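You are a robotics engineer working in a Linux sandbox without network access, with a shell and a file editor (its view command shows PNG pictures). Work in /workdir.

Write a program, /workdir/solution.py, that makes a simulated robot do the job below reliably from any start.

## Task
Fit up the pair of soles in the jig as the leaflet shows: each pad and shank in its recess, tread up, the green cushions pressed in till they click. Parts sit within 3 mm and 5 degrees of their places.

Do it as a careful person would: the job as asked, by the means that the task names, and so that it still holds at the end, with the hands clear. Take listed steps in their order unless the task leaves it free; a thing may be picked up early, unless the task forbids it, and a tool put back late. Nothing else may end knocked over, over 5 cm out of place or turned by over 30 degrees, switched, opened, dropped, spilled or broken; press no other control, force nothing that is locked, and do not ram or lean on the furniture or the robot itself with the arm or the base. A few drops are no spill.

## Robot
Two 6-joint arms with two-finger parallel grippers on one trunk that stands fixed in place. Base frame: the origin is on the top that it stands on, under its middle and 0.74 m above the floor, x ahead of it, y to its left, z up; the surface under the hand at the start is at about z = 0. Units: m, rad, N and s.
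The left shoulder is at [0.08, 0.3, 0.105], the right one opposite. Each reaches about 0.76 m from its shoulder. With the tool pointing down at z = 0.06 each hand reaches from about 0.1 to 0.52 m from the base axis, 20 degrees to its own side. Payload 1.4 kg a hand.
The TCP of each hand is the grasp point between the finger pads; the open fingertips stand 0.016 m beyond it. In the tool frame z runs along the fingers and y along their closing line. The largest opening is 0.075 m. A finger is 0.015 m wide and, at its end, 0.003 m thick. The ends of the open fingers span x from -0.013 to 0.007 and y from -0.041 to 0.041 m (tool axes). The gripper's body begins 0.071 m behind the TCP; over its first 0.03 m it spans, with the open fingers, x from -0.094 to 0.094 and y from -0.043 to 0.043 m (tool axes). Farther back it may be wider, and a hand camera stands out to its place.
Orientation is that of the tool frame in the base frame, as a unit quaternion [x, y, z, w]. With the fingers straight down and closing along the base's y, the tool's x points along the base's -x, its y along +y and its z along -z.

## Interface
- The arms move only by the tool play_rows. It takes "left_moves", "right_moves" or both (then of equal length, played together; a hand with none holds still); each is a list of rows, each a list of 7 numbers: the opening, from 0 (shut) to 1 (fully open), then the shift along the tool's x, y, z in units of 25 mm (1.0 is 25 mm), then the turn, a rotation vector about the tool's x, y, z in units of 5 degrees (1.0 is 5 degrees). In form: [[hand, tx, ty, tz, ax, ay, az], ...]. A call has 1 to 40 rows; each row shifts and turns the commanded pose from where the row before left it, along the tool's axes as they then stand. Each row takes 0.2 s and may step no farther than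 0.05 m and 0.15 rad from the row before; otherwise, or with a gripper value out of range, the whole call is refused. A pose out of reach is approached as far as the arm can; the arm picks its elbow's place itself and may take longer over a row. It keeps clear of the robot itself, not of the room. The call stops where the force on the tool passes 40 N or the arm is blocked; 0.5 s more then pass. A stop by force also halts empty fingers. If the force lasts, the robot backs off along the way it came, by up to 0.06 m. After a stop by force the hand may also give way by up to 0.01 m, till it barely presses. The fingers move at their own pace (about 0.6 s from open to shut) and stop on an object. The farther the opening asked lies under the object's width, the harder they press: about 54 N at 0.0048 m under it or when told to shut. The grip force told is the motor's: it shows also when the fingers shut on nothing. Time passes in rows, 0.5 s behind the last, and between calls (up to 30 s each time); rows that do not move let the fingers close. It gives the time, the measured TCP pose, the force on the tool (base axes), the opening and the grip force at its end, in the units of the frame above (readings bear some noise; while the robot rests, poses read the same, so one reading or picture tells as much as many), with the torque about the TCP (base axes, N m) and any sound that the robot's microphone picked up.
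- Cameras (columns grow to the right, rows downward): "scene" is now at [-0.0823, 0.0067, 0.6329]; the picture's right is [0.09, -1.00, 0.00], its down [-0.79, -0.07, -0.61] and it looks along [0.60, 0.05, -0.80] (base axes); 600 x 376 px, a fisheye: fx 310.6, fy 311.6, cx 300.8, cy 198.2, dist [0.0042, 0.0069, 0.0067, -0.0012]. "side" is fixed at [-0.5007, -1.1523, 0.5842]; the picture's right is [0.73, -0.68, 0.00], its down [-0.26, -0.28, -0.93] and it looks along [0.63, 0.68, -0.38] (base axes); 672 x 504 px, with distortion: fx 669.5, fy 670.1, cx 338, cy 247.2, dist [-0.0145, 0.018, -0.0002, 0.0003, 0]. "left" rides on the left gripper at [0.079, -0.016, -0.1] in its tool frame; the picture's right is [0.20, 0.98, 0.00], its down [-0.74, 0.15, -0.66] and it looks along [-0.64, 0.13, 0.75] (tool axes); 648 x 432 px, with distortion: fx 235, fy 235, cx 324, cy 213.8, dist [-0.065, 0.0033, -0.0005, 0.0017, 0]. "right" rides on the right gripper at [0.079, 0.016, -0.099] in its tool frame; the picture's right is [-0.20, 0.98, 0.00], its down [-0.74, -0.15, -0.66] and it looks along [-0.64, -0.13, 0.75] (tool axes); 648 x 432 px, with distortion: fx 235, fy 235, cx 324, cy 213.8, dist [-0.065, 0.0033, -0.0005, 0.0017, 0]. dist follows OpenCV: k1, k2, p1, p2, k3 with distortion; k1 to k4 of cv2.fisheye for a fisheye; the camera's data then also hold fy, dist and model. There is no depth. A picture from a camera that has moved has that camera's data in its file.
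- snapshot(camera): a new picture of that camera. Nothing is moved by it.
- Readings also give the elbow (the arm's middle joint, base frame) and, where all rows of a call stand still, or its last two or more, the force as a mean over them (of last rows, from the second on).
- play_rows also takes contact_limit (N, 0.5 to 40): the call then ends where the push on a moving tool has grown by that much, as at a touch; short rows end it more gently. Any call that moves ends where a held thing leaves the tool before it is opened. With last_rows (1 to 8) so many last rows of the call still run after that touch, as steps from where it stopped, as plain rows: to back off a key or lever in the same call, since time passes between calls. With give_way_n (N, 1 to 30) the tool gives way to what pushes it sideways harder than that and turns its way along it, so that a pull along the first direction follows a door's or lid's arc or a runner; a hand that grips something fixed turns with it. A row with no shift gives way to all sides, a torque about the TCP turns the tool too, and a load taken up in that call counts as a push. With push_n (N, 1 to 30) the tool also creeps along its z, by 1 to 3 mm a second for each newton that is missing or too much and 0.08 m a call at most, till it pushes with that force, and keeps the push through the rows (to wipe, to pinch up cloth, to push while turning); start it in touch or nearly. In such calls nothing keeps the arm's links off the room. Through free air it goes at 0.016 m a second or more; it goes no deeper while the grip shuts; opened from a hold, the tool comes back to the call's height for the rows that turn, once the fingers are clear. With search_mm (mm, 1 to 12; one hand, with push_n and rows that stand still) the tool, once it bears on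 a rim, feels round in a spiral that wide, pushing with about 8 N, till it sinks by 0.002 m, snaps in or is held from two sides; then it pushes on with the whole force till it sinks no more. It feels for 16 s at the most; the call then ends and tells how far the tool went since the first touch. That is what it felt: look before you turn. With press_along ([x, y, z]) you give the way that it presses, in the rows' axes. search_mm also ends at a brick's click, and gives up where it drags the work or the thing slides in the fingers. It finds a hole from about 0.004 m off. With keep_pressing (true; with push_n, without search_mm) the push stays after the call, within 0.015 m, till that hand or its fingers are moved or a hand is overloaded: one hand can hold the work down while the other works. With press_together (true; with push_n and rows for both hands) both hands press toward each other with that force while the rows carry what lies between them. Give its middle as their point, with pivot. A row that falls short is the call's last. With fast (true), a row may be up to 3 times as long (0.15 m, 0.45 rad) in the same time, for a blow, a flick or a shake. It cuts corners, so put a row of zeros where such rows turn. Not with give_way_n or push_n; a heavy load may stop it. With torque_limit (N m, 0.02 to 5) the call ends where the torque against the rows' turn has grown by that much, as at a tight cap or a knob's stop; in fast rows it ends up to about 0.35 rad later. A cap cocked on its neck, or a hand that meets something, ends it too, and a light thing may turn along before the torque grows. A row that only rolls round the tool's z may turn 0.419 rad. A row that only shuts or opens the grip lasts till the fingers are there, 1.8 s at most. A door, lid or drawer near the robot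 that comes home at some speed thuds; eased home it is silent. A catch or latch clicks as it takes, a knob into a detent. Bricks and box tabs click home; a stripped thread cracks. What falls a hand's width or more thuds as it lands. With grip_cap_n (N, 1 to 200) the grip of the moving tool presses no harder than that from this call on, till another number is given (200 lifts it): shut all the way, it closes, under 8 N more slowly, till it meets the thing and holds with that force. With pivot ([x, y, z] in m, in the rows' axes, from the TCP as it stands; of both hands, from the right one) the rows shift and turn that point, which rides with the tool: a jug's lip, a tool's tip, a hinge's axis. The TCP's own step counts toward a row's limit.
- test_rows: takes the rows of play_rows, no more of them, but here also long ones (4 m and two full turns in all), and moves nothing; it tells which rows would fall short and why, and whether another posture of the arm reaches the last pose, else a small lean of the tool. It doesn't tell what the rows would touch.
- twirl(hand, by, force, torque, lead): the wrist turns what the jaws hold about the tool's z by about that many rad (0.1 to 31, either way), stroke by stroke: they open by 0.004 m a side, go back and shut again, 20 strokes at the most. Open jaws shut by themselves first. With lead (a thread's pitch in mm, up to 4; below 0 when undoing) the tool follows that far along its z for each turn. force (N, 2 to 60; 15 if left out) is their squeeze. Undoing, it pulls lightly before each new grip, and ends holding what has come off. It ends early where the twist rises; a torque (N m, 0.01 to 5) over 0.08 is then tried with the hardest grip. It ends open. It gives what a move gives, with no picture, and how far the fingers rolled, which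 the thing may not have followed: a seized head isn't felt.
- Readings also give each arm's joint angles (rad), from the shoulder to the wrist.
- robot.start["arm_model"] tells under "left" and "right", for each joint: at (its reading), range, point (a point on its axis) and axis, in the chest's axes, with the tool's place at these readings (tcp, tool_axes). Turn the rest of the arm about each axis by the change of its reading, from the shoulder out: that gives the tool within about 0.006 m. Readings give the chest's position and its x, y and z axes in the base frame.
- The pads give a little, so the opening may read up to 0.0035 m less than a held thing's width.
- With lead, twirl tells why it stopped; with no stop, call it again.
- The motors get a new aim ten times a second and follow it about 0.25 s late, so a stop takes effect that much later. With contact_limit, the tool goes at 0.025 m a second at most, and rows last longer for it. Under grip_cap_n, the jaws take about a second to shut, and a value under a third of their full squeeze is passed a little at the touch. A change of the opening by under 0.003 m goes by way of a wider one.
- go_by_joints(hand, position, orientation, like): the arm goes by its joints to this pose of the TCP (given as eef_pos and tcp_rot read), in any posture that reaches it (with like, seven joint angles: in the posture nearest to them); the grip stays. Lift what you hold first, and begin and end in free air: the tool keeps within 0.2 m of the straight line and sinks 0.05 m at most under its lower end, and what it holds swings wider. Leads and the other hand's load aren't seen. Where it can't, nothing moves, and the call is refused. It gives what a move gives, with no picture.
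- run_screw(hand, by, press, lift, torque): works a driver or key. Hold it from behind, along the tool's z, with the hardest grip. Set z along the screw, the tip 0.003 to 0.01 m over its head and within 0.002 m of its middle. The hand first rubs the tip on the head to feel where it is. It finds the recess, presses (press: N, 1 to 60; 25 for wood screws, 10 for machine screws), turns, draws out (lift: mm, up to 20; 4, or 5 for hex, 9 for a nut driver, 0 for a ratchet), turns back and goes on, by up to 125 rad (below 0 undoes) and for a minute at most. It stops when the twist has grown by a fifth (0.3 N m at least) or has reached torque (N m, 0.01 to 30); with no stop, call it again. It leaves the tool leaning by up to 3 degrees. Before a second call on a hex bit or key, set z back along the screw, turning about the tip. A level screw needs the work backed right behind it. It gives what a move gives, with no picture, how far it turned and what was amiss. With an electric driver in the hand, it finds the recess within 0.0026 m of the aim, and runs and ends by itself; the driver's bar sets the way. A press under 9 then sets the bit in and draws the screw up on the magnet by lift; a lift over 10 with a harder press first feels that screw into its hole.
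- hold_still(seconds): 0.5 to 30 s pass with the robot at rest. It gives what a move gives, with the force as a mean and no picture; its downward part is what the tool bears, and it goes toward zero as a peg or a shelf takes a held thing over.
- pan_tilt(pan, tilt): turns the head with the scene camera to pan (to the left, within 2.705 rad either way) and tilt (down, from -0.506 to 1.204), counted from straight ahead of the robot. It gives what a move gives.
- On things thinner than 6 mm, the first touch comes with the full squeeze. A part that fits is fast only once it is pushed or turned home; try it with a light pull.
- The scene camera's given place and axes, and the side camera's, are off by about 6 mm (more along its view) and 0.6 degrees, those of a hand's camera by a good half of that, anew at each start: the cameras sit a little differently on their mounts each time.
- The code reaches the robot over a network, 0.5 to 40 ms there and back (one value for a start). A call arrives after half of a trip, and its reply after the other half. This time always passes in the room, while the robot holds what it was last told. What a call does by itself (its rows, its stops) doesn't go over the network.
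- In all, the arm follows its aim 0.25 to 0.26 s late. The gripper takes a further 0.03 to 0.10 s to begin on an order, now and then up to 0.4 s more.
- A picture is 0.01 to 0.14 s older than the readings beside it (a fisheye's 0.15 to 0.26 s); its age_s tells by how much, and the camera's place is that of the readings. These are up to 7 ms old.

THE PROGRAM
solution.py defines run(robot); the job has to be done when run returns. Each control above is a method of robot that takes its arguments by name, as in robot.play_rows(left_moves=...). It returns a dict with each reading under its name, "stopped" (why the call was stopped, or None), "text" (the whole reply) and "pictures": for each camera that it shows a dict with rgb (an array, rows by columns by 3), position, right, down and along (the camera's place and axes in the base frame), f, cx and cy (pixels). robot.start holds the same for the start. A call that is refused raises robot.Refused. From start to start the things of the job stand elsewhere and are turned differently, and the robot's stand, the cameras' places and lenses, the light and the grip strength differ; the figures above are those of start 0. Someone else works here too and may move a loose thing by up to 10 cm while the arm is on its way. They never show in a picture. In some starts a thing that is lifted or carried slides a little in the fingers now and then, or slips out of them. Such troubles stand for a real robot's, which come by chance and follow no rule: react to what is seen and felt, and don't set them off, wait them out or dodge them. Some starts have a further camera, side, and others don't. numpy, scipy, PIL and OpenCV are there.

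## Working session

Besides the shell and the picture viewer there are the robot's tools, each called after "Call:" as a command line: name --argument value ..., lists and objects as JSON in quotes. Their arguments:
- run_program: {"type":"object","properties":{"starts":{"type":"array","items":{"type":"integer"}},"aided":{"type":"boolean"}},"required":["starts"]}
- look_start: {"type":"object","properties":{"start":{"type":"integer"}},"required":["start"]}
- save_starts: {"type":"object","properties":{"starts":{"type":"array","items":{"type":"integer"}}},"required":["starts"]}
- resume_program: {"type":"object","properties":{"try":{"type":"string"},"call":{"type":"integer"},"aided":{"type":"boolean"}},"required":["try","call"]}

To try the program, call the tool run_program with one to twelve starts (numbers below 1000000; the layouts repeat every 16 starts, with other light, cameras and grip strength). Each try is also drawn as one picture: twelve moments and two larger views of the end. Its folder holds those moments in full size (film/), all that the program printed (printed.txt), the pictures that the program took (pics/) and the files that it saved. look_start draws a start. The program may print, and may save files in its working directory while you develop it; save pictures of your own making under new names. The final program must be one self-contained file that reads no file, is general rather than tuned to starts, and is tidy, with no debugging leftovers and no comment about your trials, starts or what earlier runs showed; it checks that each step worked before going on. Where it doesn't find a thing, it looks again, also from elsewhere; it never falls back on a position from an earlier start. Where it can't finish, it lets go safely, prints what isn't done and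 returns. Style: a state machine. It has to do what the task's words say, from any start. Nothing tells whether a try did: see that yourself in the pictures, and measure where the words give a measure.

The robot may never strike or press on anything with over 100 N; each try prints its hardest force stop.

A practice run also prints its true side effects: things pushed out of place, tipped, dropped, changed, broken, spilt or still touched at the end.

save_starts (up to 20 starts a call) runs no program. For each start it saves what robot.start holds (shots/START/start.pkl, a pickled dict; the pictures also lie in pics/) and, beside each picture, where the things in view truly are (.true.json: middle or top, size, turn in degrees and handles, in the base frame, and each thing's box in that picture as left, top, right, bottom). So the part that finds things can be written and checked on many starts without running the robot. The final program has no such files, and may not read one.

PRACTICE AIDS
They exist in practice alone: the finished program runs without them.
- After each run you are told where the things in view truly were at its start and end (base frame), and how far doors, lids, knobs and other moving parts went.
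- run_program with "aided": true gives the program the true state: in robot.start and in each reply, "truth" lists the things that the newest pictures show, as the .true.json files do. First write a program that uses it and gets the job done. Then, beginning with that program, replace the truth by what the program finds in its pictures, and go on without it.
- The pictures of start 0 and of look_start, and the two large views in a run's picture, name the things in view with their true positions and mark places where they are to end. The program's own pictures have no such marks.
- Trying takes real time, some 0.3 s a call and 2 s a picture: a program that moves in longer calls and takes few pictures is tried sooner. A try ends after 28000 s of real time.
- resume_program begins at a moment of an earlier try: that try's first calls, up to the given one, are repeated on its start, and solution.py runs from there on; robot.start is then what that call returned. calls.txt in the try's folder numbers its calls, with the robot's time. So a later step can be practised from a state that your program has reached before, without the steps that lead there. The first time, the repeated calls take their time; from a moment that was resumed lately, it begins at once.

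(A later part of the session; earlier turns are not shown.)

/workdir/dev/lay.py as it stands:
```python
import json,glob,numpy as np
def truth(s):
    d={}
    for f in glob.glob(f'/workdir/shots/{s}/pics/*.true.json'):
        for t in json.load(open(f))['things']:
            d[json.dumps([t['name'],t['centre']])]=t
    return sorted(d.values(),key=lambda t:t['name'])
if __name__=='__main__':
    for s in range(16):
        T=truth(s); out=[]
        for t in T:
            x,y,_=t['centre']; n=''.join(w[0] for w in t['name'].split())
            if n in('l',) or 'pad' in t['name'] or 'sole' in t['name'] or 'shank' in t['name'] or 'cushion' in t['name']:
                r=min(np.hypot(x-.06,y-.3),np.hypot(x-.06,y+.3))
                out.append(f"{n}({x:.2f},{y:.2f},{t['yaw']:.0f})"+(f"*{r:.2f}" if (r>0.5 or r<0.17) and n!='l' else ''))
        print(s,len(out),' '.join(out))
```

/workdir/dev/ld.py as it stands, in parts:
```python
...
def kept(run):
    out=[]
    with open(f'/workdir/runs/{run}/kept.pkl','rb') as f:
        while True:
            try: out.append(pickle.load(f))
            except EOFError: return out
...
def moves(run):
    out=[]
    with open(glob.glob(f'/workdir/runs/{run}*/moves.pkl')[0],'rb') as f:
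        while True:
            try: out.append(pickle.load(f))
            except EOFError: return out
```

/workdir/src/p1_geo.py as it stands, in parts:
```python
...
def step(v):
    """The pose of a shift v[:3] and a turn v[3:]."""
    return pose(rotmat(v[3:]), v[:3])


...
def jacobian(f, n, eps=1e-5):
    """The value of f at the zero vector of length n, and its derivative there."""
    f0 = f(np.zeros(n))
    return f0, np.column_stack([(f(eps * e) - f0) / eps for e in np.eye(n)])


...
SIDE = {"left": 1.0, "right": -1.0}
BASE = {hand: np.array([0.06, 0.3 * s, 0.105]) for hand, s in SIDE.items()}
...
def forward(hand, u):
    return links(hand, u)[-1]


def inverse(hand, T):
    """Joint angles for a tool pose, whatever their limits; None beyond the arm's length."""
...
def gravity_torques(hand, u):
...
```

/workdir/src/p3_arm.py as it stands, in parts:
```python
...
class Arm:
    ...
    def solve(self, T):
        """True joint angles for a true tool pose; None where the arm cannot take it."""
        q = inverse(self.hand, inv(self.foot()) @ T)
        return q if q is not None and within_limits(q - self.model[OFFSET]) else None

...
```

```bash
cd /workdir; cat src/d0_head.py; cat src/e2.py; cat src/e5.py; cat dev/ld.py dev/sh.py
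```

```text
import pickle, time as _time
KEPT = []; STEPS = []; TAG = [""]; CLOCK = [0.0]; TRUTH = {}
np.set_printoptions(precision=4, suppress=True, linewidth=200)
def log(*a):
    with open("log.txt", "a") as f: print("[%6.1f]" % CLOCK[0], *a, file=f)
def keep(arm, view):
    d = dict(tag=TAG[0], lens={k: v for k, v in view.lens.items() if k != "rgb"}, png=cv2.imencode(".png", np.asarray(view.lens["rgb"]))[1], place=view.place, clock=CLOCK[0])
    if arm is not None: d.update(hand=arm.hand, u=arm.u, side=arm.side, aim=arm.aim, model=arm.model, width=arm.width, tool=arm.tool)
    with open("kept.pkl", "ab") as f: pickle.dump(d, f)
    KEPT.append(1); log("   pic", len(KEPT) - 1, TAG[0])
def note(arm, reply):
    CLOCK[0] = reply["clock"]
    extra = [l for l in reply["text"].split("\n") if l.strip() and not l.startswith(("clock", "left_", "right_", "chest", "head")) and "joints allow" not in l]
    if reply["stopped"] or extra: log("!!", reply["stopped"], extra)
import io, os
CALLS = [0]
class Counting:
    def __init__(self, robot): self._r = robot; self.start = robot.start; self.Refused = robot.Refused
    def __getattr__(self, name):
        f = getattr(self._r, name)
        def g(**kw):
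            CALLS[0] += 1
            r = f(**kw)
            if "clock" in r: CLOCK[0] = r["clock"]
            if "truth" in r: TRUTH["last"] = r["truth"]
            return r
        return g
def _cls(name): return globals()[name]
class _P(pickle.Pickler):
    def persistent_id(self, o):
        if isinstance(o, Counting): return ("robot",)
        if isinstance(o, Shape): return ("shape", o.kind, o.mirror)
        if isinstance(o, type) and globals().get(o.__name__) is o: return ("class", o.__name__)
        if isinstance(o, dict) and "pictures" in o: return ("reply", {k: v for k, v in o.items() if k != "pictures"})
    def reducer_override(self, o):
        if not isinstance(o, type) and globals().get(type(o).__name__) is type(o): return (object.__new__, (type(o),), o.__dict__)
        return NotImplemented
class _U(pickle.Unpickler):
    def persistent_load(self, p):
        return self.robot if p[0] == "robot" else SHAPES[p[1], p[2]] if p[0] == "shape" else p[1] if p[0] == "reply" else globals()[p[1]]
def checkpoint(job, state):
    os.makedirs("ck", exist_ok=True)
    with open("ck/%d.pkl" % CALLS[0], "wb") as f: _P(f, 4).dump((job, state))
    log("CK", CALLS[0], state, job.thing and (job.thing.shape.name if job.thing.shape else job.thing.kind))
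def restore(robot, run, call):
    with open("/workdir/runs/%s/ck/%d.pkl" % (run, call), "rb") as f:
        u = _U(f); u.robot = robot; CALLS[0] = call
        return u.load()
def record(x):
    with open("moves.pkl", "ab") as f: pickle.dump(x, f)
def place(self):
    arm, thing, shape = self.arm, self.thing, self.thing.shape
    depth = JIG_TOP - POCKET_FLOOR if shape.kind == "midsole" else RECESS_DEPTH
    at = lambda h, x=0, y=0: raised(self.target, h) @ flat(x, y) @ inv(self.held)
    self.carry_to(raised(self.target, depth + 0.012))
    self.sight()
    if shape.kind == "midsole":
        arm.follow([arm.solve(at(depth + h)) for h in (0.008, 0.004, 0.001, -0.002)])
        arm.grip(arm.width + 0.003)
        path = [(0, 0), (3.5, 0), (0, 0), (-3.5, 0), (0, 0), (0, 5), (0, 10), (3, 9), (-3, 9), (0, 5), (0, 0), (0, -5), (0, -10), (3, -9), (-3, -9), (0, -5), (0, 0), (3.5, 0), (0,0), (-3.5, 0), (0, 0)]
        arm.follow([arm.solve(at(0.003, x/1e3, y/1e3)) for x, y in path for _ in range(2)])
    else:
      for attempt in range(8):
        arm.follow([arm.solve(at(depth + h)) for h in (0.005, 0.003, 0.002)])
        arm.settle(at(depth + 0.002), across=0.0006, height=0.0015, turn=0.01, tries=3)
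        before = gap(self.target, arm.tool @ self.held)
        arm.follow([arm.solve(at(depth + h)) for h in (0.0005, -0.001, -0.003, -0.005)])
        pred = gap(self.target, arm.tool @ self.held)
        miss = self.sight()
        log("PECK", shape.name, (before * 1e3).round(1), (pred * 1e3).round(1), (miss * 1e3).round(1), arm.reply[arm.hand + "_ft_force"])
        if miss[2] < 0.5 * depth: break
    thing.pose = flat(*self.target[:2, 3], (self.place_of(shape))[2, 3], heading(self.target))
    self.let_go()
    self.loose.remove(thing); 
    view = arm.look()
    if shape.kind == "midsole":
        fit = fit_midsole(view, shape.mirror, thing.pose, (8, 5, 3, 2, 2), IN_SPACE)
        thing.pose = flat(*fit.pose[:2, 3], POCKET_FLOOR, heading(fit.pose))
    else:
        fit = fit_part(view, shape, thing.pose, (5, 3, 2, 2), ON_PLANE, ON_SOLE)
    view.hide(apply(fit.pose, shape.hull()), 4)
    base = self.fit_base(view, shape, self.target @ inv(shape.seat))
    self.seated[shape.kind, shape.mirror] = thing
    log("AFTER", round(fit.support, 2), round(fit.seen, 2), (gap(base.pose @ shape.seat, fit.pose) * 1e3).round(1))
    return "next"
Job.place = place
def nxt(self):
    todo = [t for t in self.loose if not getattr(t, "skip", 0)]
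    if not todo: return None
    self.thing = min(todo, key=lambda t: (("midsole",) + PARTS).index(t.kind)); self.thing.fails = 0
    return "find"
Job.next = nxt
def run(robot):
    robot = Counting(robot)
    if RESUME: job, state = restore(robot, *RESUME); state = "plan" if state == "pick" else state
    else: job = Job(robot); job.prepare(); state = "next"
    while state:
        checkpoint(job, state); TAG[0] = state
        try:
            if state == "fetch": job.thing.skip = 1; state = "next"
            state = getattr(job, state)()
        except Setback as e:
            log("SETBACK", e); job.thing.fails += 1
            if job.held is not None:
                T = job.arm.tool @ job.held; job.thing.pose = flat(*T[:2, 3], 0, heading(T))
                job.held = None; job.arm.load = np.zeros((0, 3))
            state = "find"
            if job.thing.fails > 2:
                if job.thing.kind == "midsole": return
                job.thing.skip = 1; state = "next"
        if len(job.seated) >= 9: break
def run(robot):
    robot = Counting(robot)
    self, state = restore(robot, *RESUME)
    arm = self.arm
    self.carry_to(raised(self.target, 0.035))
    u0 = arm.u.copy(); rng = np.random.default_rng(1)
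    for k in range(220):
        q = arm.q
        j = k // 4 % 6 if k < 168 else None
        way = np.where(np.abs(arm.u - u0) > 0.015, -np.sign(arm.u - u0), rng.choice([-1, 1], 6))
        if j is not None: way = way * np.eye(6)[j]
        s = rng.uniform(-0.003, 0.012, 6) * np.array([0.6, 1, 1, 1.3, 1.3, 1.3])
        aim = arm.u + arm.drag(q, way) + way * s
        TAG[0] = "single" if j is not None else "all"
        arm.play([aim] if k % 2 else [arm.aim + (aim - arm.aim) * f for f in (0.7, 0.85, 1)])
import glob,pickle,sys,time
from util import *
for _f in sorted(glob.glob('/workdir/src/p[0-9]*.py')): exec(compile(open(_f).read(),_f,'exec'),globals())
from lay import truth
def draw(view,X,col=(255,0,255),im=None,k=1):
    im=np.array(view.lens['rgb']) if im is None else im
    for u,v in view.project(X): cv2.circle(im,(int((u+.5)*k*16-8),int((v+.5)*k*16-8)),10,col,-1,shift=4)
    return im
def tpose(t): return flat(t['centre'][0],t['centre'][1],t['foot_top_z'][0],np.radians(t['yaw']))
exec(open('/workdir/src/d0_head.py').read()); keep=lambda *a:None
def kept(run):
    out=[]
    with open(f'/workdir/runs/{run}/kept.pkl','rb') as f:
        while True:
            try: out.append(pickle.load(f))
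            except EOFError: return out
def kview(d,margin=4):
    v=View(dict(d['lens'],rgb=cv2.imdecode(d['png'],1)),d['place'])
    if 'tool' in d: v.hide_hand(d['tool'],d['width'],margin)
    return v
log=lambda *a:print(*a)

def moves(run):
    out=[]
    with open(glob.glob(f'/workdir/runs/{run}*/moves.pkl')[0],'rb') as f:
        while True:
            try: out.append(pickle.load(f))
            except EOFError: return out
from ld import *
import glob
run=glob.glob(f'/workdir/runs/{sys.argv[1]}*')[0].split('/')[-1]
K=kept(run); idx=[int(a) for a in sys.argv[2:]]
montage([kview(K[k]).lens['rgb'] for k in idx],2 if len(idx)<=4 else 3,'/workdir/v/a.png',1.2 if len(idx)<=4 else 0.9,labels=idx)
```

View /workdir/start0/pics/000_scene.png

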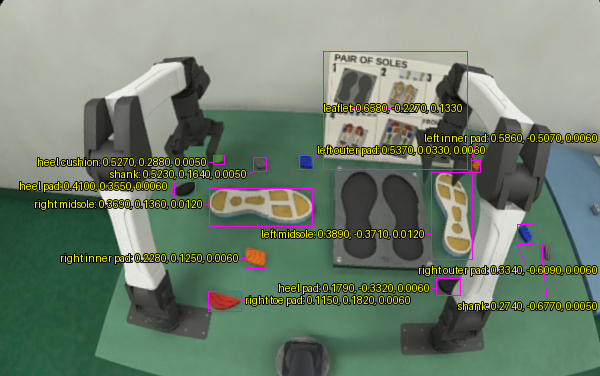

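```bash
cd /workdir/dev; ls ../runs/*/moves.pkl; cat > w1.py <<'E'
from ld import *
for run in ('015','016'):
  M=moves(run)
  for hand in SIDE:
    R=[m for m in M if m[0]==hand]
    if len(R)<10: continue
    # rows: joints that moved clearly in last stretch
    A=[];b=[];meta=[]
    for h,tag,u0,aim0,aims,n,u1,f in R:
        aim=aims[-1]; prev=aims[0] if len(aims)>1 else aim0
        d=aim-prev; moved=u1-u0
        T=forward(hand,aim)
        # effect of base-frame offset D on joint aims
        def g(v):
            D=step(v); D[:3,3]+=BASE[hand]-D[:3,:3]@BASE[hand]
            return inverse(hand,D@T)
        try: _,J=jacobian(g,6)
        except Exception: continue
        tau=gravity_torques(hand,u1)
        for j in range(6):
            if abs(d[j])>0.004 and abs(moved[j])>0.003 and np.sign(d[j])==np.sign(moved[j]):
                s=np.sign(d[j]); row=np.zeros(6+18)
                row[:6]=-J[j]; row[6+j]=s; row[12+j]=s*abs(tau[j]); row[18+j]=tau[j]
                A.append(row); b.append(aim[j]-u1[j]); meta.append(j)
    A=np.array(A);b=np.array(b);meta=np.array(meta)
    for name,cols in (('noD',np.r_[6:24]),('D',np.r_[0:24])):
        w=np.ones(len(b))
        for _ in range(5):
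            x=np.linalg.solve((A[:,cols]*w[:,None]).T@A[:,cols]+1e-3*np.eye(len(cols)),(A[:,cols]*w[:,None]).T@b); r=b-A[:,cols]@x; w=1/(1+(r/0.003)**2)
        print(run,hand,name,len(b),'mad',[round(1.48e3*np.median(np.abs(r[meta==j])),1) for j in range(6)])
        print((x*1e3).round(1).reshape(-1,6))
E
python w1.py; grep -E "PECK|AFTER|SETBACK" ../runs/015_start5/log.txt | cut -c1-220
```

```text
../runs/016_start5/moves.pkl
[ 212.4] AFTER 0.97 0.65 [ 0.9  0.4 -0.5  0.9 -2.2  2.3]
[ 254.5] AFTER 0.96 0.67 [ 0.6  0.9  0.   2.9 -1.1 -7.8]
[ 266.0] SETBACK no shank where it was seen
[ 267.4] SETBACK no shank where it was seen
[ 268.8] SETBACK no shank where it was seen
[ 305.0] PECK left shank [-0.3 -0.3  5.8 -3.   2.9 -0.7] [ 2.1  1.1  3.8  5.8 -7.8  3.6] [ 2.1  1.1  3.8  5.8 -7.8  3.6] [6.8, -7.8, 3.3]
[ 309.9] PECK left shank [ 0.2  0.1  7.6 -6.5 -2.2 -1.3] [ 0.   2.4  3.8 11.5  1.2  4.7] [ 0.   2.4  3.8 11.5  1.2  4.7] [5.7, -6.5, 3.7]
[ 314.8] PECK left shank [-0.8 -0.2  4.  -3.1  7.5 -0. ] [ 0.9  0.8  3.8  3.9 -5.1 -7.1] [ 0.9  0.8  3.8  3.9 -5.1 -7.1] [6.6, -7.2, 2.4]
[ 319.7] PECK left shank [-0.5 -0.3  7.3  3.   0.7 -0.7] [ 1.6 -0.5  3.4 -0.6 -6.   6.4] [ 1.6 -0.5  3.4 -0.6 -6.   6.4] [0.5, -2.3, 6.2]
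[ 324.7] PECK left shank [ -0.5  -0.6   4.3 -10.6   2.5  -1.5] [-0.4  0.3  3.7  3.8  3.7  5.7] [-0.4  0.3  3.7  3.8  3.7  5.7] [6.6, -7.7, 3.5]
[ 327.4] PECK left shank [ 0.5  0.3  5.2  2.  -1.5 -2.5] [ 0.4 -0.3  3.1 -1.3  0.6  3.8] [ 0.4 -0.3  3.1 -1.3  0.6  3.8] [-2.7, 1.4, 4.7]
[ 330.9] PECK left shank [-0.6  0.2  5.4  2.8  4.7  1.9] [  2.2   1.3   4.    5.5 -10.3  -4.1] [  2.2   1.3   4.    5.5 -10.3  -4.1] [4.8, -7.3, 2.1]
[ 335.8] PECK left shank [ 1.   0.7  7.1  4.3 -4.6  6.6] [-0.2  1.4  3.4  2.6  5.3 -1.7] [-0.2  1.4  3.4  2.6  5.3 -1.7] [-0.3, -0.2, 6.1]
[ 338.4] AFTER 0.0 0.97 [ 0.4  0.2 -0.4 -0.1 -0.1  0.8]
[ 379.3] PECK right cushion [ 0.4 -0.1  6.4 -1.5  0.1 -1.9] [0.5 1.5 0.7 2.6 4.7 4.5] [-0.3  1.4  1.7  2.3  4.8 11.4] [1.2, -1.3, 5.8]
[ 382.4] AFTER 0.95 1.0 [ -0.1   1.3   0.6  -1.    0.4 599.4]
[ 413.7] PECK left cushion [ 0.6  0.7  5.6  5.5 -6.3 -3.7] [-0.1 -0.7  2.3 -3.4  3.1 10.4] [   0.4    0.     2.6   -4.2    1.8 -522. ] [0.3, 1.3, 5.8]
[ 419.2] PECK left cushion [-0.1  1.5  6.5  7.3  1.6  4. ] [-0.8 -0.3  2.5  2.9  5.2 -0.8] [  -0.1    0.2    2.8    2.     5.5 -228.7] [1.3, -1.7, 6.3]
[ 424.3] PECK left cushion [-0.4  0.3  5.8  0.1  4.   0.5] [ 1.1  0.8  2.9  5.8 -6.1 -1.8] [   0.5    0.5    2.9    6.2   -5.5 -187.4] [3.2, 0.4, 8.8]
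[ 428.6] PECK left cushion [ 0.5  0.5  5.8  3.  -1.6 -4.4] [-0.9  0.5  2.6  0.9  6.9  7.1] [ -0.4   0.3   2.6   2.8   6.4 549.1] [1.7, 0.5, 7.6]
[ 434.3] PECK left cushion [-0.5  1.7  6.6  7.6  8.1  2.3] [ 0.4  1.7  2.9  5.5 -1.6 -0.5] [  0.1   1.6   2.8   5.6  -1.5 -14.6] [3.2, -0.1, 8.4]
[ 439.3] PECK left cushion [-1.3  0.3  7.7  4.7 13.3  6.1] [ 0.5  0.8  2.6  3.6 -0.9 -0.9] [  0.2   0.7   2.7   2.8  -2.  837. ] [3.1, 0.2, 7.7]
[ 445.4] PECK left cushion [-0.9 -0.3  5.6 -0.7 13.4 -7.8] [1.1 0.7 2.9 6.3 0.1 5.3] [ 1.4  0.2  2.6  5.3 -0.3 92.6] [1.7, -0.9, 7.9]
[ 449.6] PECK left cushion [-0.4 -0.2  6.7  3.2  7.5  8.7] [ 0.7 -0.   2.4  3.9  1.8  6.3] [   1.2   -0.2    2.7    2.7    2.5 -418.5] [0.6, -1.5, 8.7]
[ 452.5] AFTER 0.88 1.0 [   1.7    0.6    0.2   -3.1   -0.6 -332.3]
[ 494.2] PECK right toe pad [-6.1  7.4 10.1  5.  -0.  17.4] [-7.3  4.7  3.8 -9.5  6.4 16.6] [-6.1  5.3  4.4 -9.9  6.4 16.5] [9.5, -6.0, 4.1]
[ 499.3] PECK right toe pad [-5.4  5.3 10.  -3.5 -0.1 13.7] [-7.1  4.3  4.  -5.   6.3 14.8] [-7.1  4.7  4.2 -5.3  6.4 16.1] [9.8, -6.5, 2.8]
[ 504.4] PECK right toe pad [ -2.9  10.3  19.5  27.3 -18.1  15.8] [-6.1  5.8  9.8  1.7  0.3 15.8] [-6.4  5.2  9.   1.   0.6 10.8] [6.4, -4.1, 1.5]
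[ 509.3] PECK right toe pad [-5.5  6.  15.8  8.5 -7.1 17.3] [-6.7  4.6  4.5 -4.1  4.5  2.6] [-6.6  5.2  4.2 -4.4  5.1  5.6] [7.5, -4.5, 2.1]
[ 514.2] PECK right toe pad [-7.1  5.1  8.6 -2.1  4.9 16.1] [-7.1  4.5  3.1 -8.3  7.2 15.6] [-7.   4.4  4.2 -8.2  7.1 15.6] [9.8, -6.4, 1.8]
[ 519.0] PECK right toe pad [-6.8  4.6  9.  -2.8  3.  15.6] [-6.7  4.2  5.4 -7.5  4.5 15.2] [-7.   4.1  4.3 -8.   5.2 16.5] [9.8, -6.5, 3.8]
[ 523.9] PECK right toe pad [-5.8  4.7 13.5 -0.3 -4.1 15.6] [-8.   6.   4.1  0.8 11.9  0.8] [-8.   5.9  4.2  0.7 12.2 -5.6] [9.3, -6.9, 2.7]
[ 528.9] PECK right toe pad [-5.1  5.7 11.3  1.3 -5.5 14.2] [-7.5  4.6  4.3 -7.2  9.1 16. ] [-7.5  4.7  4.3 -7.2  9.4 20.3] [10.1, -6.1, 3.9]
[ 530.0] SETBACK a pose is out of the left arm's reach
[ 536.0] SETBACK no toe pad where it was seen
[ 537.8] SETBACK no toe pad where it was seen
[ 605.1] PECK left toe pad [-0.3  1.   5.7  6.8  2.9  2.7] [-1.5 -0.5  2.3  4.  10.4 -7.1] [-0.5 -0.4  2.3  4.1 10.1  0.9] [9.5, 3.9, 4.4]
[ 608.5] PECK left toe pad [-0.6 -0.4  5.   4.   8.1  1.9] [ 1.1  0.1  0.9  8.2 -3.1 -4.8] [-0.2 -0.5  0.8  8.1 -3.3  6.4] [9.7, 4.5, 3.4]
[ 611.2] AFTER 0.78 0.84 [-0.2 -0.1 -0.2 -0.7 -0.1 -8.7]
[ 647.6] PECK right inner pad [-8.2  7.5  6.7 -3.7  3.5 19.5] [-8.1  7.6  4.7 -3.5  3.3 19.6] [-7.6  7.7  4.7 -3.9  3.3 10.6] [7.7, -5.6, 2.6]
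[ 652.5] PECK right inner pad [-7.6  5.9  5.5 -3.9  9.4 16.5] [-6.8  5.2  4.2 -5.3  3.4 17. ] [-6.8  5.1  4.4 -5.3  3.5 15.1] [6.9, -5.6, 2.6]
[ 657.5] PECK right inner pad [-5.   7.2 12.1  4.  -4.5 15.2] [-7.   6.8  7.7  2.8  5.1 17.1] [-7.1  7.2  7.9  3.3  5.2 20.4] [5.9, -3.8, 2.0]
[ 662.8] PECK right inner pad [ -6.8   5.1   5.6 -10.6   6.9  15.9] [-6.4  5.6  4.2 -6.1  3.  15.9] [-6.4  5.1  4.4 -6.2  3.2 13.3] [7.7, -7.1, 4.2]
[ 667.6] PECK right inner pad [-6.   7.2 10.8  4.3  1.5 17.8] [-6.3  4.9  4.9 -6.   1.8 15.8] [-6.3  5.   4.4 -6.5  1.9 16.2] [7.2, -6.7, 3.7]
[ 672.6] PECK right inner pad [-6.1  6.9 12.1  3.3  0.8 18. ] [-6.1  6.4  9.2  0.4  0.9 17.4] [-5.9  6.3  9.2  0.2  1.1 19.9] [5.4, -4.2, 2.0]
[ 677.4] PECK right inner pad [-5.7  5.6  9.1 -2.2 -0.4 13.8] [-6.7  7.   8.8  4.5  5.  16.5] [-6.9  7.2  8.5  4.3  5.2 17.1] [6.0, -5.3, 2.6]
[ 682.3] PECK right inner pad [-6.2  5.9  5.4 -9.8  9.5 14.9] [-6.6  5.6  4.  -7.4  7.4 14.9] [-6.6  5.8  4.4 -6.5  7.5 12.7] [7.4, -7.3, 3.4]
[ 685.1] AFTER 0.0 1.0 [ 2.2 -1.8  0.4 -1.8  1.5 -6.9]
[ 694.4] SETBACK no inner pad where it was seen
[ 697.2] SETBACK no inner pad where it was seen
[ 700.4] SETBACK no inner pad where it was seen
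[ 728.5] PECK right outer pad [ 0.2 -0.3  5.9 -3.7  5.2  0.9] [ 0.   1.7  2.5 15.1  4.5 -4.3] [-0.1  2.1  2.3 14.9  4.5 -4.3] [9.3, 6.9, 4.8]
[ 733.4] PECK right outer pad [ 0.8 -0.8  2.8 -4.8 -4.7  2.9] [ 0.1  1.4  2.2 12.3  2.5 -3.6] [-0.2  1.2  2.5 12.2  2.4  5.9] [8.0, 6.6, 3.1]
[ 738.5] PECK right outer pad [-1.   0.3  6.1  1.2  1.9 -8.8] [ 0.2 -0.5  2.3  5.   4.1  7.4] [ 0.2  0.4  2.5  4.8  4.1 -1.2] [7.4, 7.7, 4.6]
[ 743.3] PECK right outer pad [ 0.9 -0.1  5.3  1.5 -3.5  2.1] [-0.5  0.2  2.9  8.3  7.  -0.9] [ 0.2  0.5  2.4  8.2  7.2 -0.8] [8.4, 6.1, 3.2]
[ 746.8] PECK right outer pad [-0.3 -0.1  4.6  5.3  2.7  2.3] [-0.3 -0.6  2.7  2.4  7.7 -2.7] [-0.6 -1.2  2.9  2.   7.6 11.9] [6.6, 6.8, 3.0]
[ 751.8] PECK right outer pad [ 0.6  0.8  5.9  7.6 -4.4 -1. ] [ 2.4 -2.2  3.2  1.3 -1.5  9.2] [ 2.2 -2.1  3.2  1.  -1.4 -2.1] [6.8, 6.8, 3.6]
[ 757.0] PECK right outer pad [ 0.1 -0.7  4.9 -6.9 -0.4  2.9] [ 2.4 -1.4  3.2  2.1 -4.9 -5.8] [ 2.1 -1.8  3.3  1.9 -4.8 -4.7] [7.7, 5.8, 4.1]
[ 762.1] PECK right outer pad [-0.6 -0.   6.5  0.5  1.3  1.9] [  0.9  -0.1   2.3   6.7  -1.8 -10.2] [  0.4   0.5   2.3   6.2  -1.9 -15.4] [6.9, 6.9, 2.8]
[ 764.9] AFTER 0.68 1.0 [ 0.3  2.2 -0.4 -1.7  0.6  6.9]
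[ 836.8] PECK left outer pad [-0.1 -1.   6.7  3.4  8.9  0.3] [ 0.5  0.1  1.9  2.7 -2.7 -7.4] [ 0.2  0.5  2.2  2.3 -3.  34.4] [6.3, 1.5, 9.9]
[ 841.7] PECK left outer pad [ 0.3 -1.9  3.4 -3.9 -1.1  1.8] [-0.3 -0.9  3.  -0.8  2.1 -4.1] [  0.4  -0.8   3.2  -1.    1.9 -36.8] [6.6, 2.3, 9.7]
[ 846.9] PECK left outer pad [-0.6  0.3  6.3  1.6  1.  -3.9] [-1.5 -0.   2.8  0.3  7.3  8.3] [-1.1 -0.1  2.7  0.1  7.1 29.5] [4.0, -0.3, 7.3]
[ 851.9] PECK left outer pad [ 0.5  1.1  6.7  8.1 -4.3 -3.4] [-0.3 -0.6  2.   0.9  8.3  4.6] [ -0.5  -0.2   2.9   0.7   8.3 -15.4] [5.6, 1.6, 9.3]
[ 856.1] PECK left outer pad [-0.2 -0.1  4.7  2.9  1.5 -6.3] [-1.5  0.4  3.4  2.8  8.5 11.2] [-1.1  0.1  2.7  2.7  8.3 18.7] [5.6, 0.8, 10.0]
[ 860.4] PECK left outer pad [-0.2  0.2  6.   1.3  2.7  3.2] [ 1.   0.2  1.8  3.  -2.8 -2.5] [  0.    0.2   2.5   3.   -2.9 -10.6] [6.3, 2.0, 9.8]
[ 865.4] PECK left outer pad [-0.  -0.2  5.9  2.4  0.4  0.5] [-0.7  1.3  2.1  6.5  7.6  6.1] [-0.4  1.6  1.3  6.1  7.3 17.8] [4.1, 2.4, 8.1]
[ 868.8] AFTER 0.66 0.91 [-0.5  2.  -0.4 -2.4 -1.5 31.9]Traceback (most recent call last):
  File "/workdir/dev/w1.py", line 3, in <module>
    M=moves(run)
  File "/workdir/dev/ld.py", line 25, in moves
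    with open(glob.glob(f'/workdir/runs/{run}*/moves.pkl')[0],'rb') as f:
              ~~~~~~~~~~~~~~~~~~~~~~~~~~~~~~~~~~~~~~~~~~~~^^^
IndexError: list index out of range
```

```bash
cd /workdir/dev; cat > w1.py <<'E'
from ld import *
for run in ('006_start5','006_start1','006_start13','015_start5'):
  K=kept(run)
  for hand in SIDE:
    R=[k for k in K if k.get('hand')==hand and (run[:3]=='006' or (k['clock']<450 or hand=='left' and k['clock']<520))]
    if len(R)<10: continue
    A=[];b=[];meta=[]
    for k in R:
        aim,u1=k['aim'],k['u']
        T=forward(hand,aim)
        def g(v):
            D=step(v); D[:3,3]+=BASE[hand]-D[:3,:3]@BASE[hand]
            return inverse(hand,D@T)
        try: _,J=jacobian(g,6)
        except Exception: continue
        tau=gravity_torques(hand,u1)
        for j in range(6):
            if abs(k['side'][j])>0.99:
                s=k['side'][j]; row=np.zeros(6+18)
                row[:6]=-J[j]; row[6+j]=s; row[12+j]=s*abs(tau[j]); row[18+j]=tau[j]
                A.append(row); b.append(aim[j]-u1[j]); meta.append(j)
    A=np.array(A);b=np.array(b);meta=np.array(meta)
    for name,cols in (('noD',np.r_[6:24]),('D',np.r_[0:24])):
        w=np.ones(len(b))
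        for _ in range(5):
            x=np.linalg.solve((A[:,cols]*w[:,None]).T@A[:,cols]+1e-2*np.eye(len(cols)),(A[:,cols]*w[:,None]).T@b); r=b-A[:,cols]@x; w=1/(1+(r/0.003)**2)
        print(run,hand,name,len(b),'mad',[round(1.48e3*float(np.median(np.abs(r[meta==j]))),1) for j in range(6)])
        if name=='D': print((x*1e3).round(1).reshape(-1,6))
E
python w1.py; head -c 2500 ../runs/016_start5/calls.txt | tail -c 900; ls ../runs/016_start5
```

```text
006_start5 left noD 72 mad [2.4, 1.8, 1.5, 2.9, 1.3, 3.9]
006_start5 left D 72 mad [1.4, 1.0, 2.5, 0.9, 1.8, 4.4]
[[  0.7  -1.    0.3   1.1   1.2   2. ]
 [  5.3   6.5  11.7  11.6  14.5  12.7]
 [  0.    1.5   1.    9.3  11.4   0. ]
 [  0.    0.1  -1.1   4.7 -14.9   0. ]]
006_start5 right noD 86 mad [1.6, 2.5, 1.7, 3.5, 3.4, 2.1]
006_start5 right D 86 mad [1.6, 2.2, 3.4, 2.7, 2.6, 3.5]
[[  0.3   1.1  -1.1   1.1  -2.4  -1.5]
 [  7.6   5.3  -0.2  11.   11.   13.7]
 [  0.    2.2   3.6  11.8  20.5   0. ]
 [  0.   -0.6  -0.9  -2.7 -19.6   0. ]]
006_start1 left noD 72 mad [1.6, 2.5, 1.1, 3.7, 1.5, 2.7]
006_start1 left D 72 mad [2.0, 2.8, 1.7, 3.8, 1.8, 2.6]
[[  0.   -0.3   0.4  -2.3  -2.4   0. ]
 [  7.6   6.8  -0.6  10.1  10.7  11.1]
 [  0.    1.7   3.5  17.7  10.3   0. ]
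 [  0.   -0.5  -1.    2.7 -20.2   0. ]]
006_start1 right noD 89 mad [2.7, 3.8, 2.4, 2.5, 2.9, 5.0]
006_start1 right D 89 mad [1.2, 3.2, 2.3, 3.7, 1.7, 4.7]
[[-0.6 -0.4 -0.7 -0.3  1.5 -1.2]
 [ 4.7  7.1 11.5 12.9 13.6 11.3]
 [ 0.   1.3  1.1  2.1 28.2  0. ]
 [ 0.   0.  -0.6 -3.4 -0.8  0. ]]
006_start13 left noD 72 mad [2.5, 1.8, 2.5, 6.0, 2.1, 7.5]
006_start13 left D 72 mad [2.9, 1.4, 2.1, 2.4, 2.3, 5.3]
[[  0.2  -0.6   0.2   0.8   0.9   1.5]
 [  7.7   9.1  -6.   10.   13.8  12.1]
 [  0.    1.1   5.   15.3  13.6   0. ]
 [  0.    1.1  -1.1   1.3 -14.4   0. ]]
006_start13 right noD 94 mad [1.7, 2.2, 8.2, 6.0, 2.1, 2.6]
006_start13 right D 94 mad [1.9, 1.7, 4.1, 3.3, 1.8, 2.2]
[[  1.4   0.4   0.7  -0.8  -2.1   1. ]
 [  7.    4.  -25.8  13.9  11.8  11.8]
 [  0.    2.1   8.3 -12.4  26.7   0. ]
 [  0.   -0.   -1.7 -27.1 -16.6   0. ]]
015_start5 left noD 196 mad [2.7, 9.8, 15.4, 10.4, 3.4, 3.8]
015_start5 left D 196 mad [3.6, 6.1, 8.5, 7.4, 2.8, 7.4]
[[  3.9  -1.    2.2   2.7   0.5  -2.6]
 [  3.8  18.1  -3.9   2.4  11.6  12. ]
 [  0.    0.3   4.6  29.3  16.    0. ]
 [  0.    1.1  -4.7 -45.1 -10.5   0. ]]
015_start5 right noD 105 mad [2.4, 5.1, 5.9, 6.7, 3.5, 5.1]
015_start5 right D 105 mad [2.0, 3.9, 5.8, 4.4, 3.2, 3.5]
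[[ 1.1 -0.1  0.3  2.8 -4.2  1.6]
 [ 6.5 19.3 -1.4 19.5 10.1 12.3]
 [ 0.  -0.1  4.8  6.9  7.5  0. ]
 [ 0.  -0.2 -1.8  0.9  5.6  0. ]]
1 194.0 s play_rows
82 196.0 s play_rows
83 197.4 s play_rows
84 197.5 s snapshot
85 198.9 s play_rows
86 200.2 s play_rows
87 208.8 s play_rows
88 209.9 s play_rows
89 210.8 s play_rows
90 212.4 s play_rows
91 212.4 s snapshot
92 214.3 s play_rows
93 218.9 s play_rows
94 226.1 s play_rows
95 226.1 s snapshot
96 228.8 s play_rows
97 230.0 s play_rows
98 230.0 s snapshot
99 231.6 s play_rows
100 233.1 s play_rows
101 233.1 s snapshot
102 234.8 s play_rows
103 236.1 s play_rows
104 238.5 s play_rows
105 239.8 s play_rows
106 239.8 s snapshot
107 241.3 s play_rows
108 242.5 s play_rows
109 251.1 s play_rows
110 252.0 s play_rows
111 252.9 s play_rows
112 254.5 s play_rows
113 254.5 s snapshot
114 256.5 s play_rows
115 261.8 s play_rows
116 266.0 s play_rows
117 266.0 s snapshot
118 267.4 s play_rows
119 267.5 s snapshot
120 268.8 s play_rows
121 268.8 s snapshot
122 270.9 s play_rows
123 27calls.txt
film
film.png
moves.pkl
printed.txt
solution.py
```

```bash
cd /workdir/dev; cat > w2.py <<'E'
from ld import *
M=moves('016')
for i,(h,tag,u0,aim0,aims,n,u1,f) in enumerate(M[:64]):
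    print(i,tag[:3],n,(u1*1e3).round().astype(int),'du',((u1-u0)*1e3).round().astype(int),'lag',((aims[-1]-u1)*1e3).round().astype(int))
E
python w2.py; grep -n "joints allow" -r ../runs/*/printed.txt | head -3 | cut -c1-400; grep '!!' ../runs/015_start5/log.txt | cut -c1-250 | head
```

```text
0  4 [   48  -155  2145  1114   -36 -1358] du [ -5 -29 -95 121   0 -11] lag [  5 -15 -20  17 -11  -5]
1  29 [-870  796  878 1436  -46  784] du [ -918   951 -1267   322    -9  2142] lag [-7  9 -2  6 -1 13]
2  1 [-873  792  890 1434  -39  778] du [-3 -4 11 -1  7 -6] lag [ -5 -41  20 -20  19 -16]
3 sin 3 [-878  786  890 1431  -39  777] du [-5 -6  0 -3  0 -1] lag [-7  2 -4  3  0  1]
4 sin 1 [-878  787  885 1431  -37  777] du [ 0  1 -4  0  2  0] lag [-6 -4  1  0 -2  0]
5 sin 3 [-873  786  887 1431  -37  777] du [ 5 -1  2 -1  0  0] lag [ 1 -2 -6  0  0  0]
6 sin 1 [-871  785  887 1431  -37  777] du [2 0 0 0 0 0] lag [ 6 -3 -4  0  0  0]
7 sin 3 [-873  785  878 1433  -37  777] du [-2 -1 -9  2  0  0] lag [  2 -35   5  -3   0   0]
8 sin 1 [-871  789  881 1431  -39  777] du [ 1  4  3 -2 -2  0] lag [-1 28 -7  2  2  0]
9 sin 3 [-872  791  876 1433  -37  777] du [-1  2 -5  2  2  0] lag [  1 -41   1  -2  -2   0]
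10 sin 1 [-872  792  880 1431  -38  777] du [ 0  2  4 -2 -1  0] lag [ 0 28 -8  2  1  0]
11 sin 3 [-872  798  878 1433  -39  777] du [ 0  5 -2  2  0  0] lag [ 0 -9 25 -3  0  0]
12 sin 1 [-872  798  885 1433  -38  777] du [0 0 7 0 0 0] lag [ 0 -3 15  0  0  0]
13 sin 3 [-872  798  885 1433  -38  777] du [0 0 0 0 0 0] lag [ 0 -3 15  0  0  0]
14 sin 1 [-873  798  885 1435  -39  777] du [-1  0  0  2  0  0] lag [ 1 -4 21 -2  0  0]
15 sin 3 [-873  798  885 1426  -39  777] du [ 0  0  0 -9  0  0] lag [  0  -3  -4 -14   0   0]
16 sin 1 [-873  798  885 1431  -39  777] du [0 0 0 5 0 0] lag [ 0 -3 -4 11  0  0]
17 sin 3 [-873  797  883 1422  -37  777] du [ 0  0 -2 -9  2  0] lag [  0  -3  -2 -19  -2   0]
18 sin 1 [-873  798  881 1428  -37  777] du [-1  0 -2  6  0  0] lag [ 1 -4 -2 13  0  0]
19 sin 3 [-873  798  881 1428  -32  777] du [1 0 0 0 5 0] lag [-1 -3 -4  0 14  0]
20 sin 1 [-872  798  878 1428  -24  777] du [ 0  0 -3  0  7  0] lag [ 0 -3  0  0 12  0]
21 sin 3 [-872  798  871 1431   -9  777] du [ 0  0 -7  3 16  0] lag [ 0 -3  3 -3 14  0]
22 sin 1 [-873  798  871 1429  -19  777] du [ -1   0   0  -2 -10   0] lag [  1  -3  -4   1 -20   0]
23 sin 3 [-873  798  869 1430  -21  763] du [  0   0  -2   0  -2 -14] lag [  0  -4  -2   0   2 -15]
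24 sin 1 [-872  798  869 1430  -21  768] du [0 0 0 0 0 5] lag [ 0 -3 -4  0  0 16]
25 sin 3 [-873  798  869 1429  -21  775] du [-1  0  0  0  0  7] lag [ 1 -3 -4  0  0 17]
26 sin 1 [-873  798  853 1436  -21  764] du [  0   0 -16   7   0 -11] lag [  0  -3  12  -7   0 -13]
27 sin 3 [-870  798  853 1435  -21  764] du [ 2  0  0 -1  0  0] lag [ 6 -3 -4  1  0  0]
28 sin 1 [-870  797  850 1436  -20  764] du [ 1  0 -3  1  0  0] lag [ 4 -3 -1 -1  0  0]
29 sin 3 [-877  798  846 1436  -19  764] du [-7  0 -3  0  1  0] lag [-4 -4 -1 -1 -1  0]
30 sin 1 [-872  797  847 1437  -19  764] du [4 0 1 1 0 0] lag [ 2 -3 -5 -1  0  0]
31 sin 3 [-873  797  844 1438  -19  764] du [ 0 -1 -3  1  0  0] lag [  0 -26  -1  -1   0   0]
32 sin 1 [-872  801  833 1441  -21  764] du [  0   4 -10   3  -2   0] lag [ 0 17  6 -3  2  0]
33 sin 3 [-873  803  810 1450  -19  764] du [  0   3 -23   9   2   0] lag [  0 -35  19  -9  -2   0]
34 sin 1 [-872  802  801 1451  -19  764] du [ 0 -1 -9  1  0  0] lag [  0 -34   5  -1   0   0]
35 sin 3 [-873  804  799 1453  -19  764] du [-1  2 -2  2  0  0] lag [ 1 -5 26 -2  0  0]
36 sin 1 [-873  804  801 1452  -19  764] du [0 0 2 0 0 0] lag [ 0 -3 16  0  0  0]
37 sin 3 [-873  804  801 1452  -19  764] du [0 0 0 0 0 0] lag [ 0 -3 18  0  0  0]
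38 sin 1 [-873  803  796 1462  -19  764] du [ 0 -1 -4  9  0  0] lag [ 0 -3 16 -9  0  0]
39 sin 3 [-873  803  785 1463  -19  764] du [  0   0 -11   2   0   0] lag [  0  -3   7 -16   0   0]
40 sin 1 [-873  803  770 1463  -19  764] du [  1   0 -15   0   0   0] lag [ -1  -3  11 -25   0   0]
41 sin 3 [-872  802  756 1461  -18  764] du [  1  -1 -14  -2   0   0] lag [ -1  -3  11 -11   0   0]
42 sin 1 [-872  802  750 1460  -19  764] du [-1  0 -6 -1  0  0] lag [  1  -3   2 -21   0   0]
43 sin 3 [-872  802  737 1459  -24  764] du [  0   0 -13  -2  -6   0] lag [  0  -3   9   1 -14   0]
44 sin 1 [-873  801  707 1468  -23  764] du [ -1   0 -30  10   2   0] lag [  1  -3  26 -10 -15   0]
45 sin 3 [-873  805  670 1482  -32  764] du [  0   4 -37  14  -9   0] lag [  0  -7  33 -14 -12   0]
46 sin 1 [-873  802  653 1486  -28  766] du [  0  -2 -17   4   4   2] lag [ 0 -1 13 -4 15 -2]
47 sin 3 [-873  803  644 1491  -26  756] du [ -1   1  -9   6   2 -10] lag [  1  -4   5  -6  -2 -16]
48 sin 1 [-872  801  641 1490  -28  757] du [ 2 -2 -3 -1 -2  1] lag [-2 -1  0  0  2 12]
49 sin 3 [-873  802  614 1496  -26  764] du [ -1   0 -27   5   2   7] lag [ 1 -4 23 -6 -2 13]
50 sin 1 [-874  800  609 1494  -26  771] du [-1 -1 -5 -2  0  7] lag [ 1 -2  2  1  0 13]
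51 sin 3 [-877  808  565 1498  -26  771] du [ -3   7 -43   3   0   0] lag [ -6 -11  40  -4   0   0]
52 sin 1 [-872  805  574 1496  -26  771] du [ 5 -2  9 -2  0  0] lag [  5  -1 -13   0   0   0]
53 sin 3 [-877  807  572 1497  -26  771] du [-6  1 -2  1  0  0] lag [-5 -4 -2 -2  0  0]
54 sin 1 [-873  805  564 1494  -26  771] du [ 5 -1 -8 -3  0  0] lag [ 2 -2  4  2  0  0]
55 sin 3 [-873  838  534 1489  -26  771] du [  0  33 -30  -5   0   0] lag [ 0 -4 27  4  0  0]
56 sin 1 [-872  840  520 1491  -26  771] du [  1   3 -14   2   0   0] lag [ -1 -35  10  -3   0   0]
57 sin 3 [-873  838  478 1487  -25  771] du [ -1  -3 -41  -3   1   0] lag [  1 -29  38   2  -1   0]
58 sin 1 [-874  827  435 1477  -25  771] du [ -1 -11 -43 -11   0   0] lag [  1 -26  40   9   0   0]
59 sin 3 [-873  836  417 1478  -25  771] du [  1   9 -18   1   0   0] lag [ -1 -12  43  -3   0   0]
60 sin 1 [-874  834  436 1475  -25  771] du [-1 -2 19 -3  0  0] lag [ 1 -2 24  1  0  0]
61 sin 3 [-874  843  415 1473  -25  771] du [  0   9 -21  -3   0   0] lag [  0 -12  45   1   0   0]
62 sin 1 [-872  847  418 1477  -25  771] du [1 4 4 4 0 0] lag [-1 -7 42 -6  0  0]
63 sin 3 [-872  884  397 1477  -24  771] du [  0  37 -21   1   0   0] lag [  0 -40  63 -27   0   0]
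../runs/002_start0/printed.txt:22:left joints allow a turn about the tool's z of: [2.094, -2.094]
../runs/002_start0/printed.txt:26:['stopped', 'text', 'clock', 'left_eef_pos', 'left_tcp_rot', 'left_ft_force', 'left_torque', 'left_gripper_width', 'left_finger_force', 'left_joint angles', 'left_elbow', 'left hand out of reach, approached as far as the arm can', 'right_eef_pos', 'right_tcp_rot', 'right_ft_force', 'right_torque', 'right_gripper_width', 'right_finger_force', 'right_joint angles', 
[ 470.0] !! None ["left hand out of reach, approached as far as the arm can: row 24 (row 24: the arm would meet the robot's body; short by 0.004 m and 0.017 rad)"]
[ 487.8] !! None ['left hand out of reach, approached as far as the arm can: row 25 (row 25: joint 4 at its end (1 is at the shoulder); short by 0.006 m and 0.0 rad)']
```

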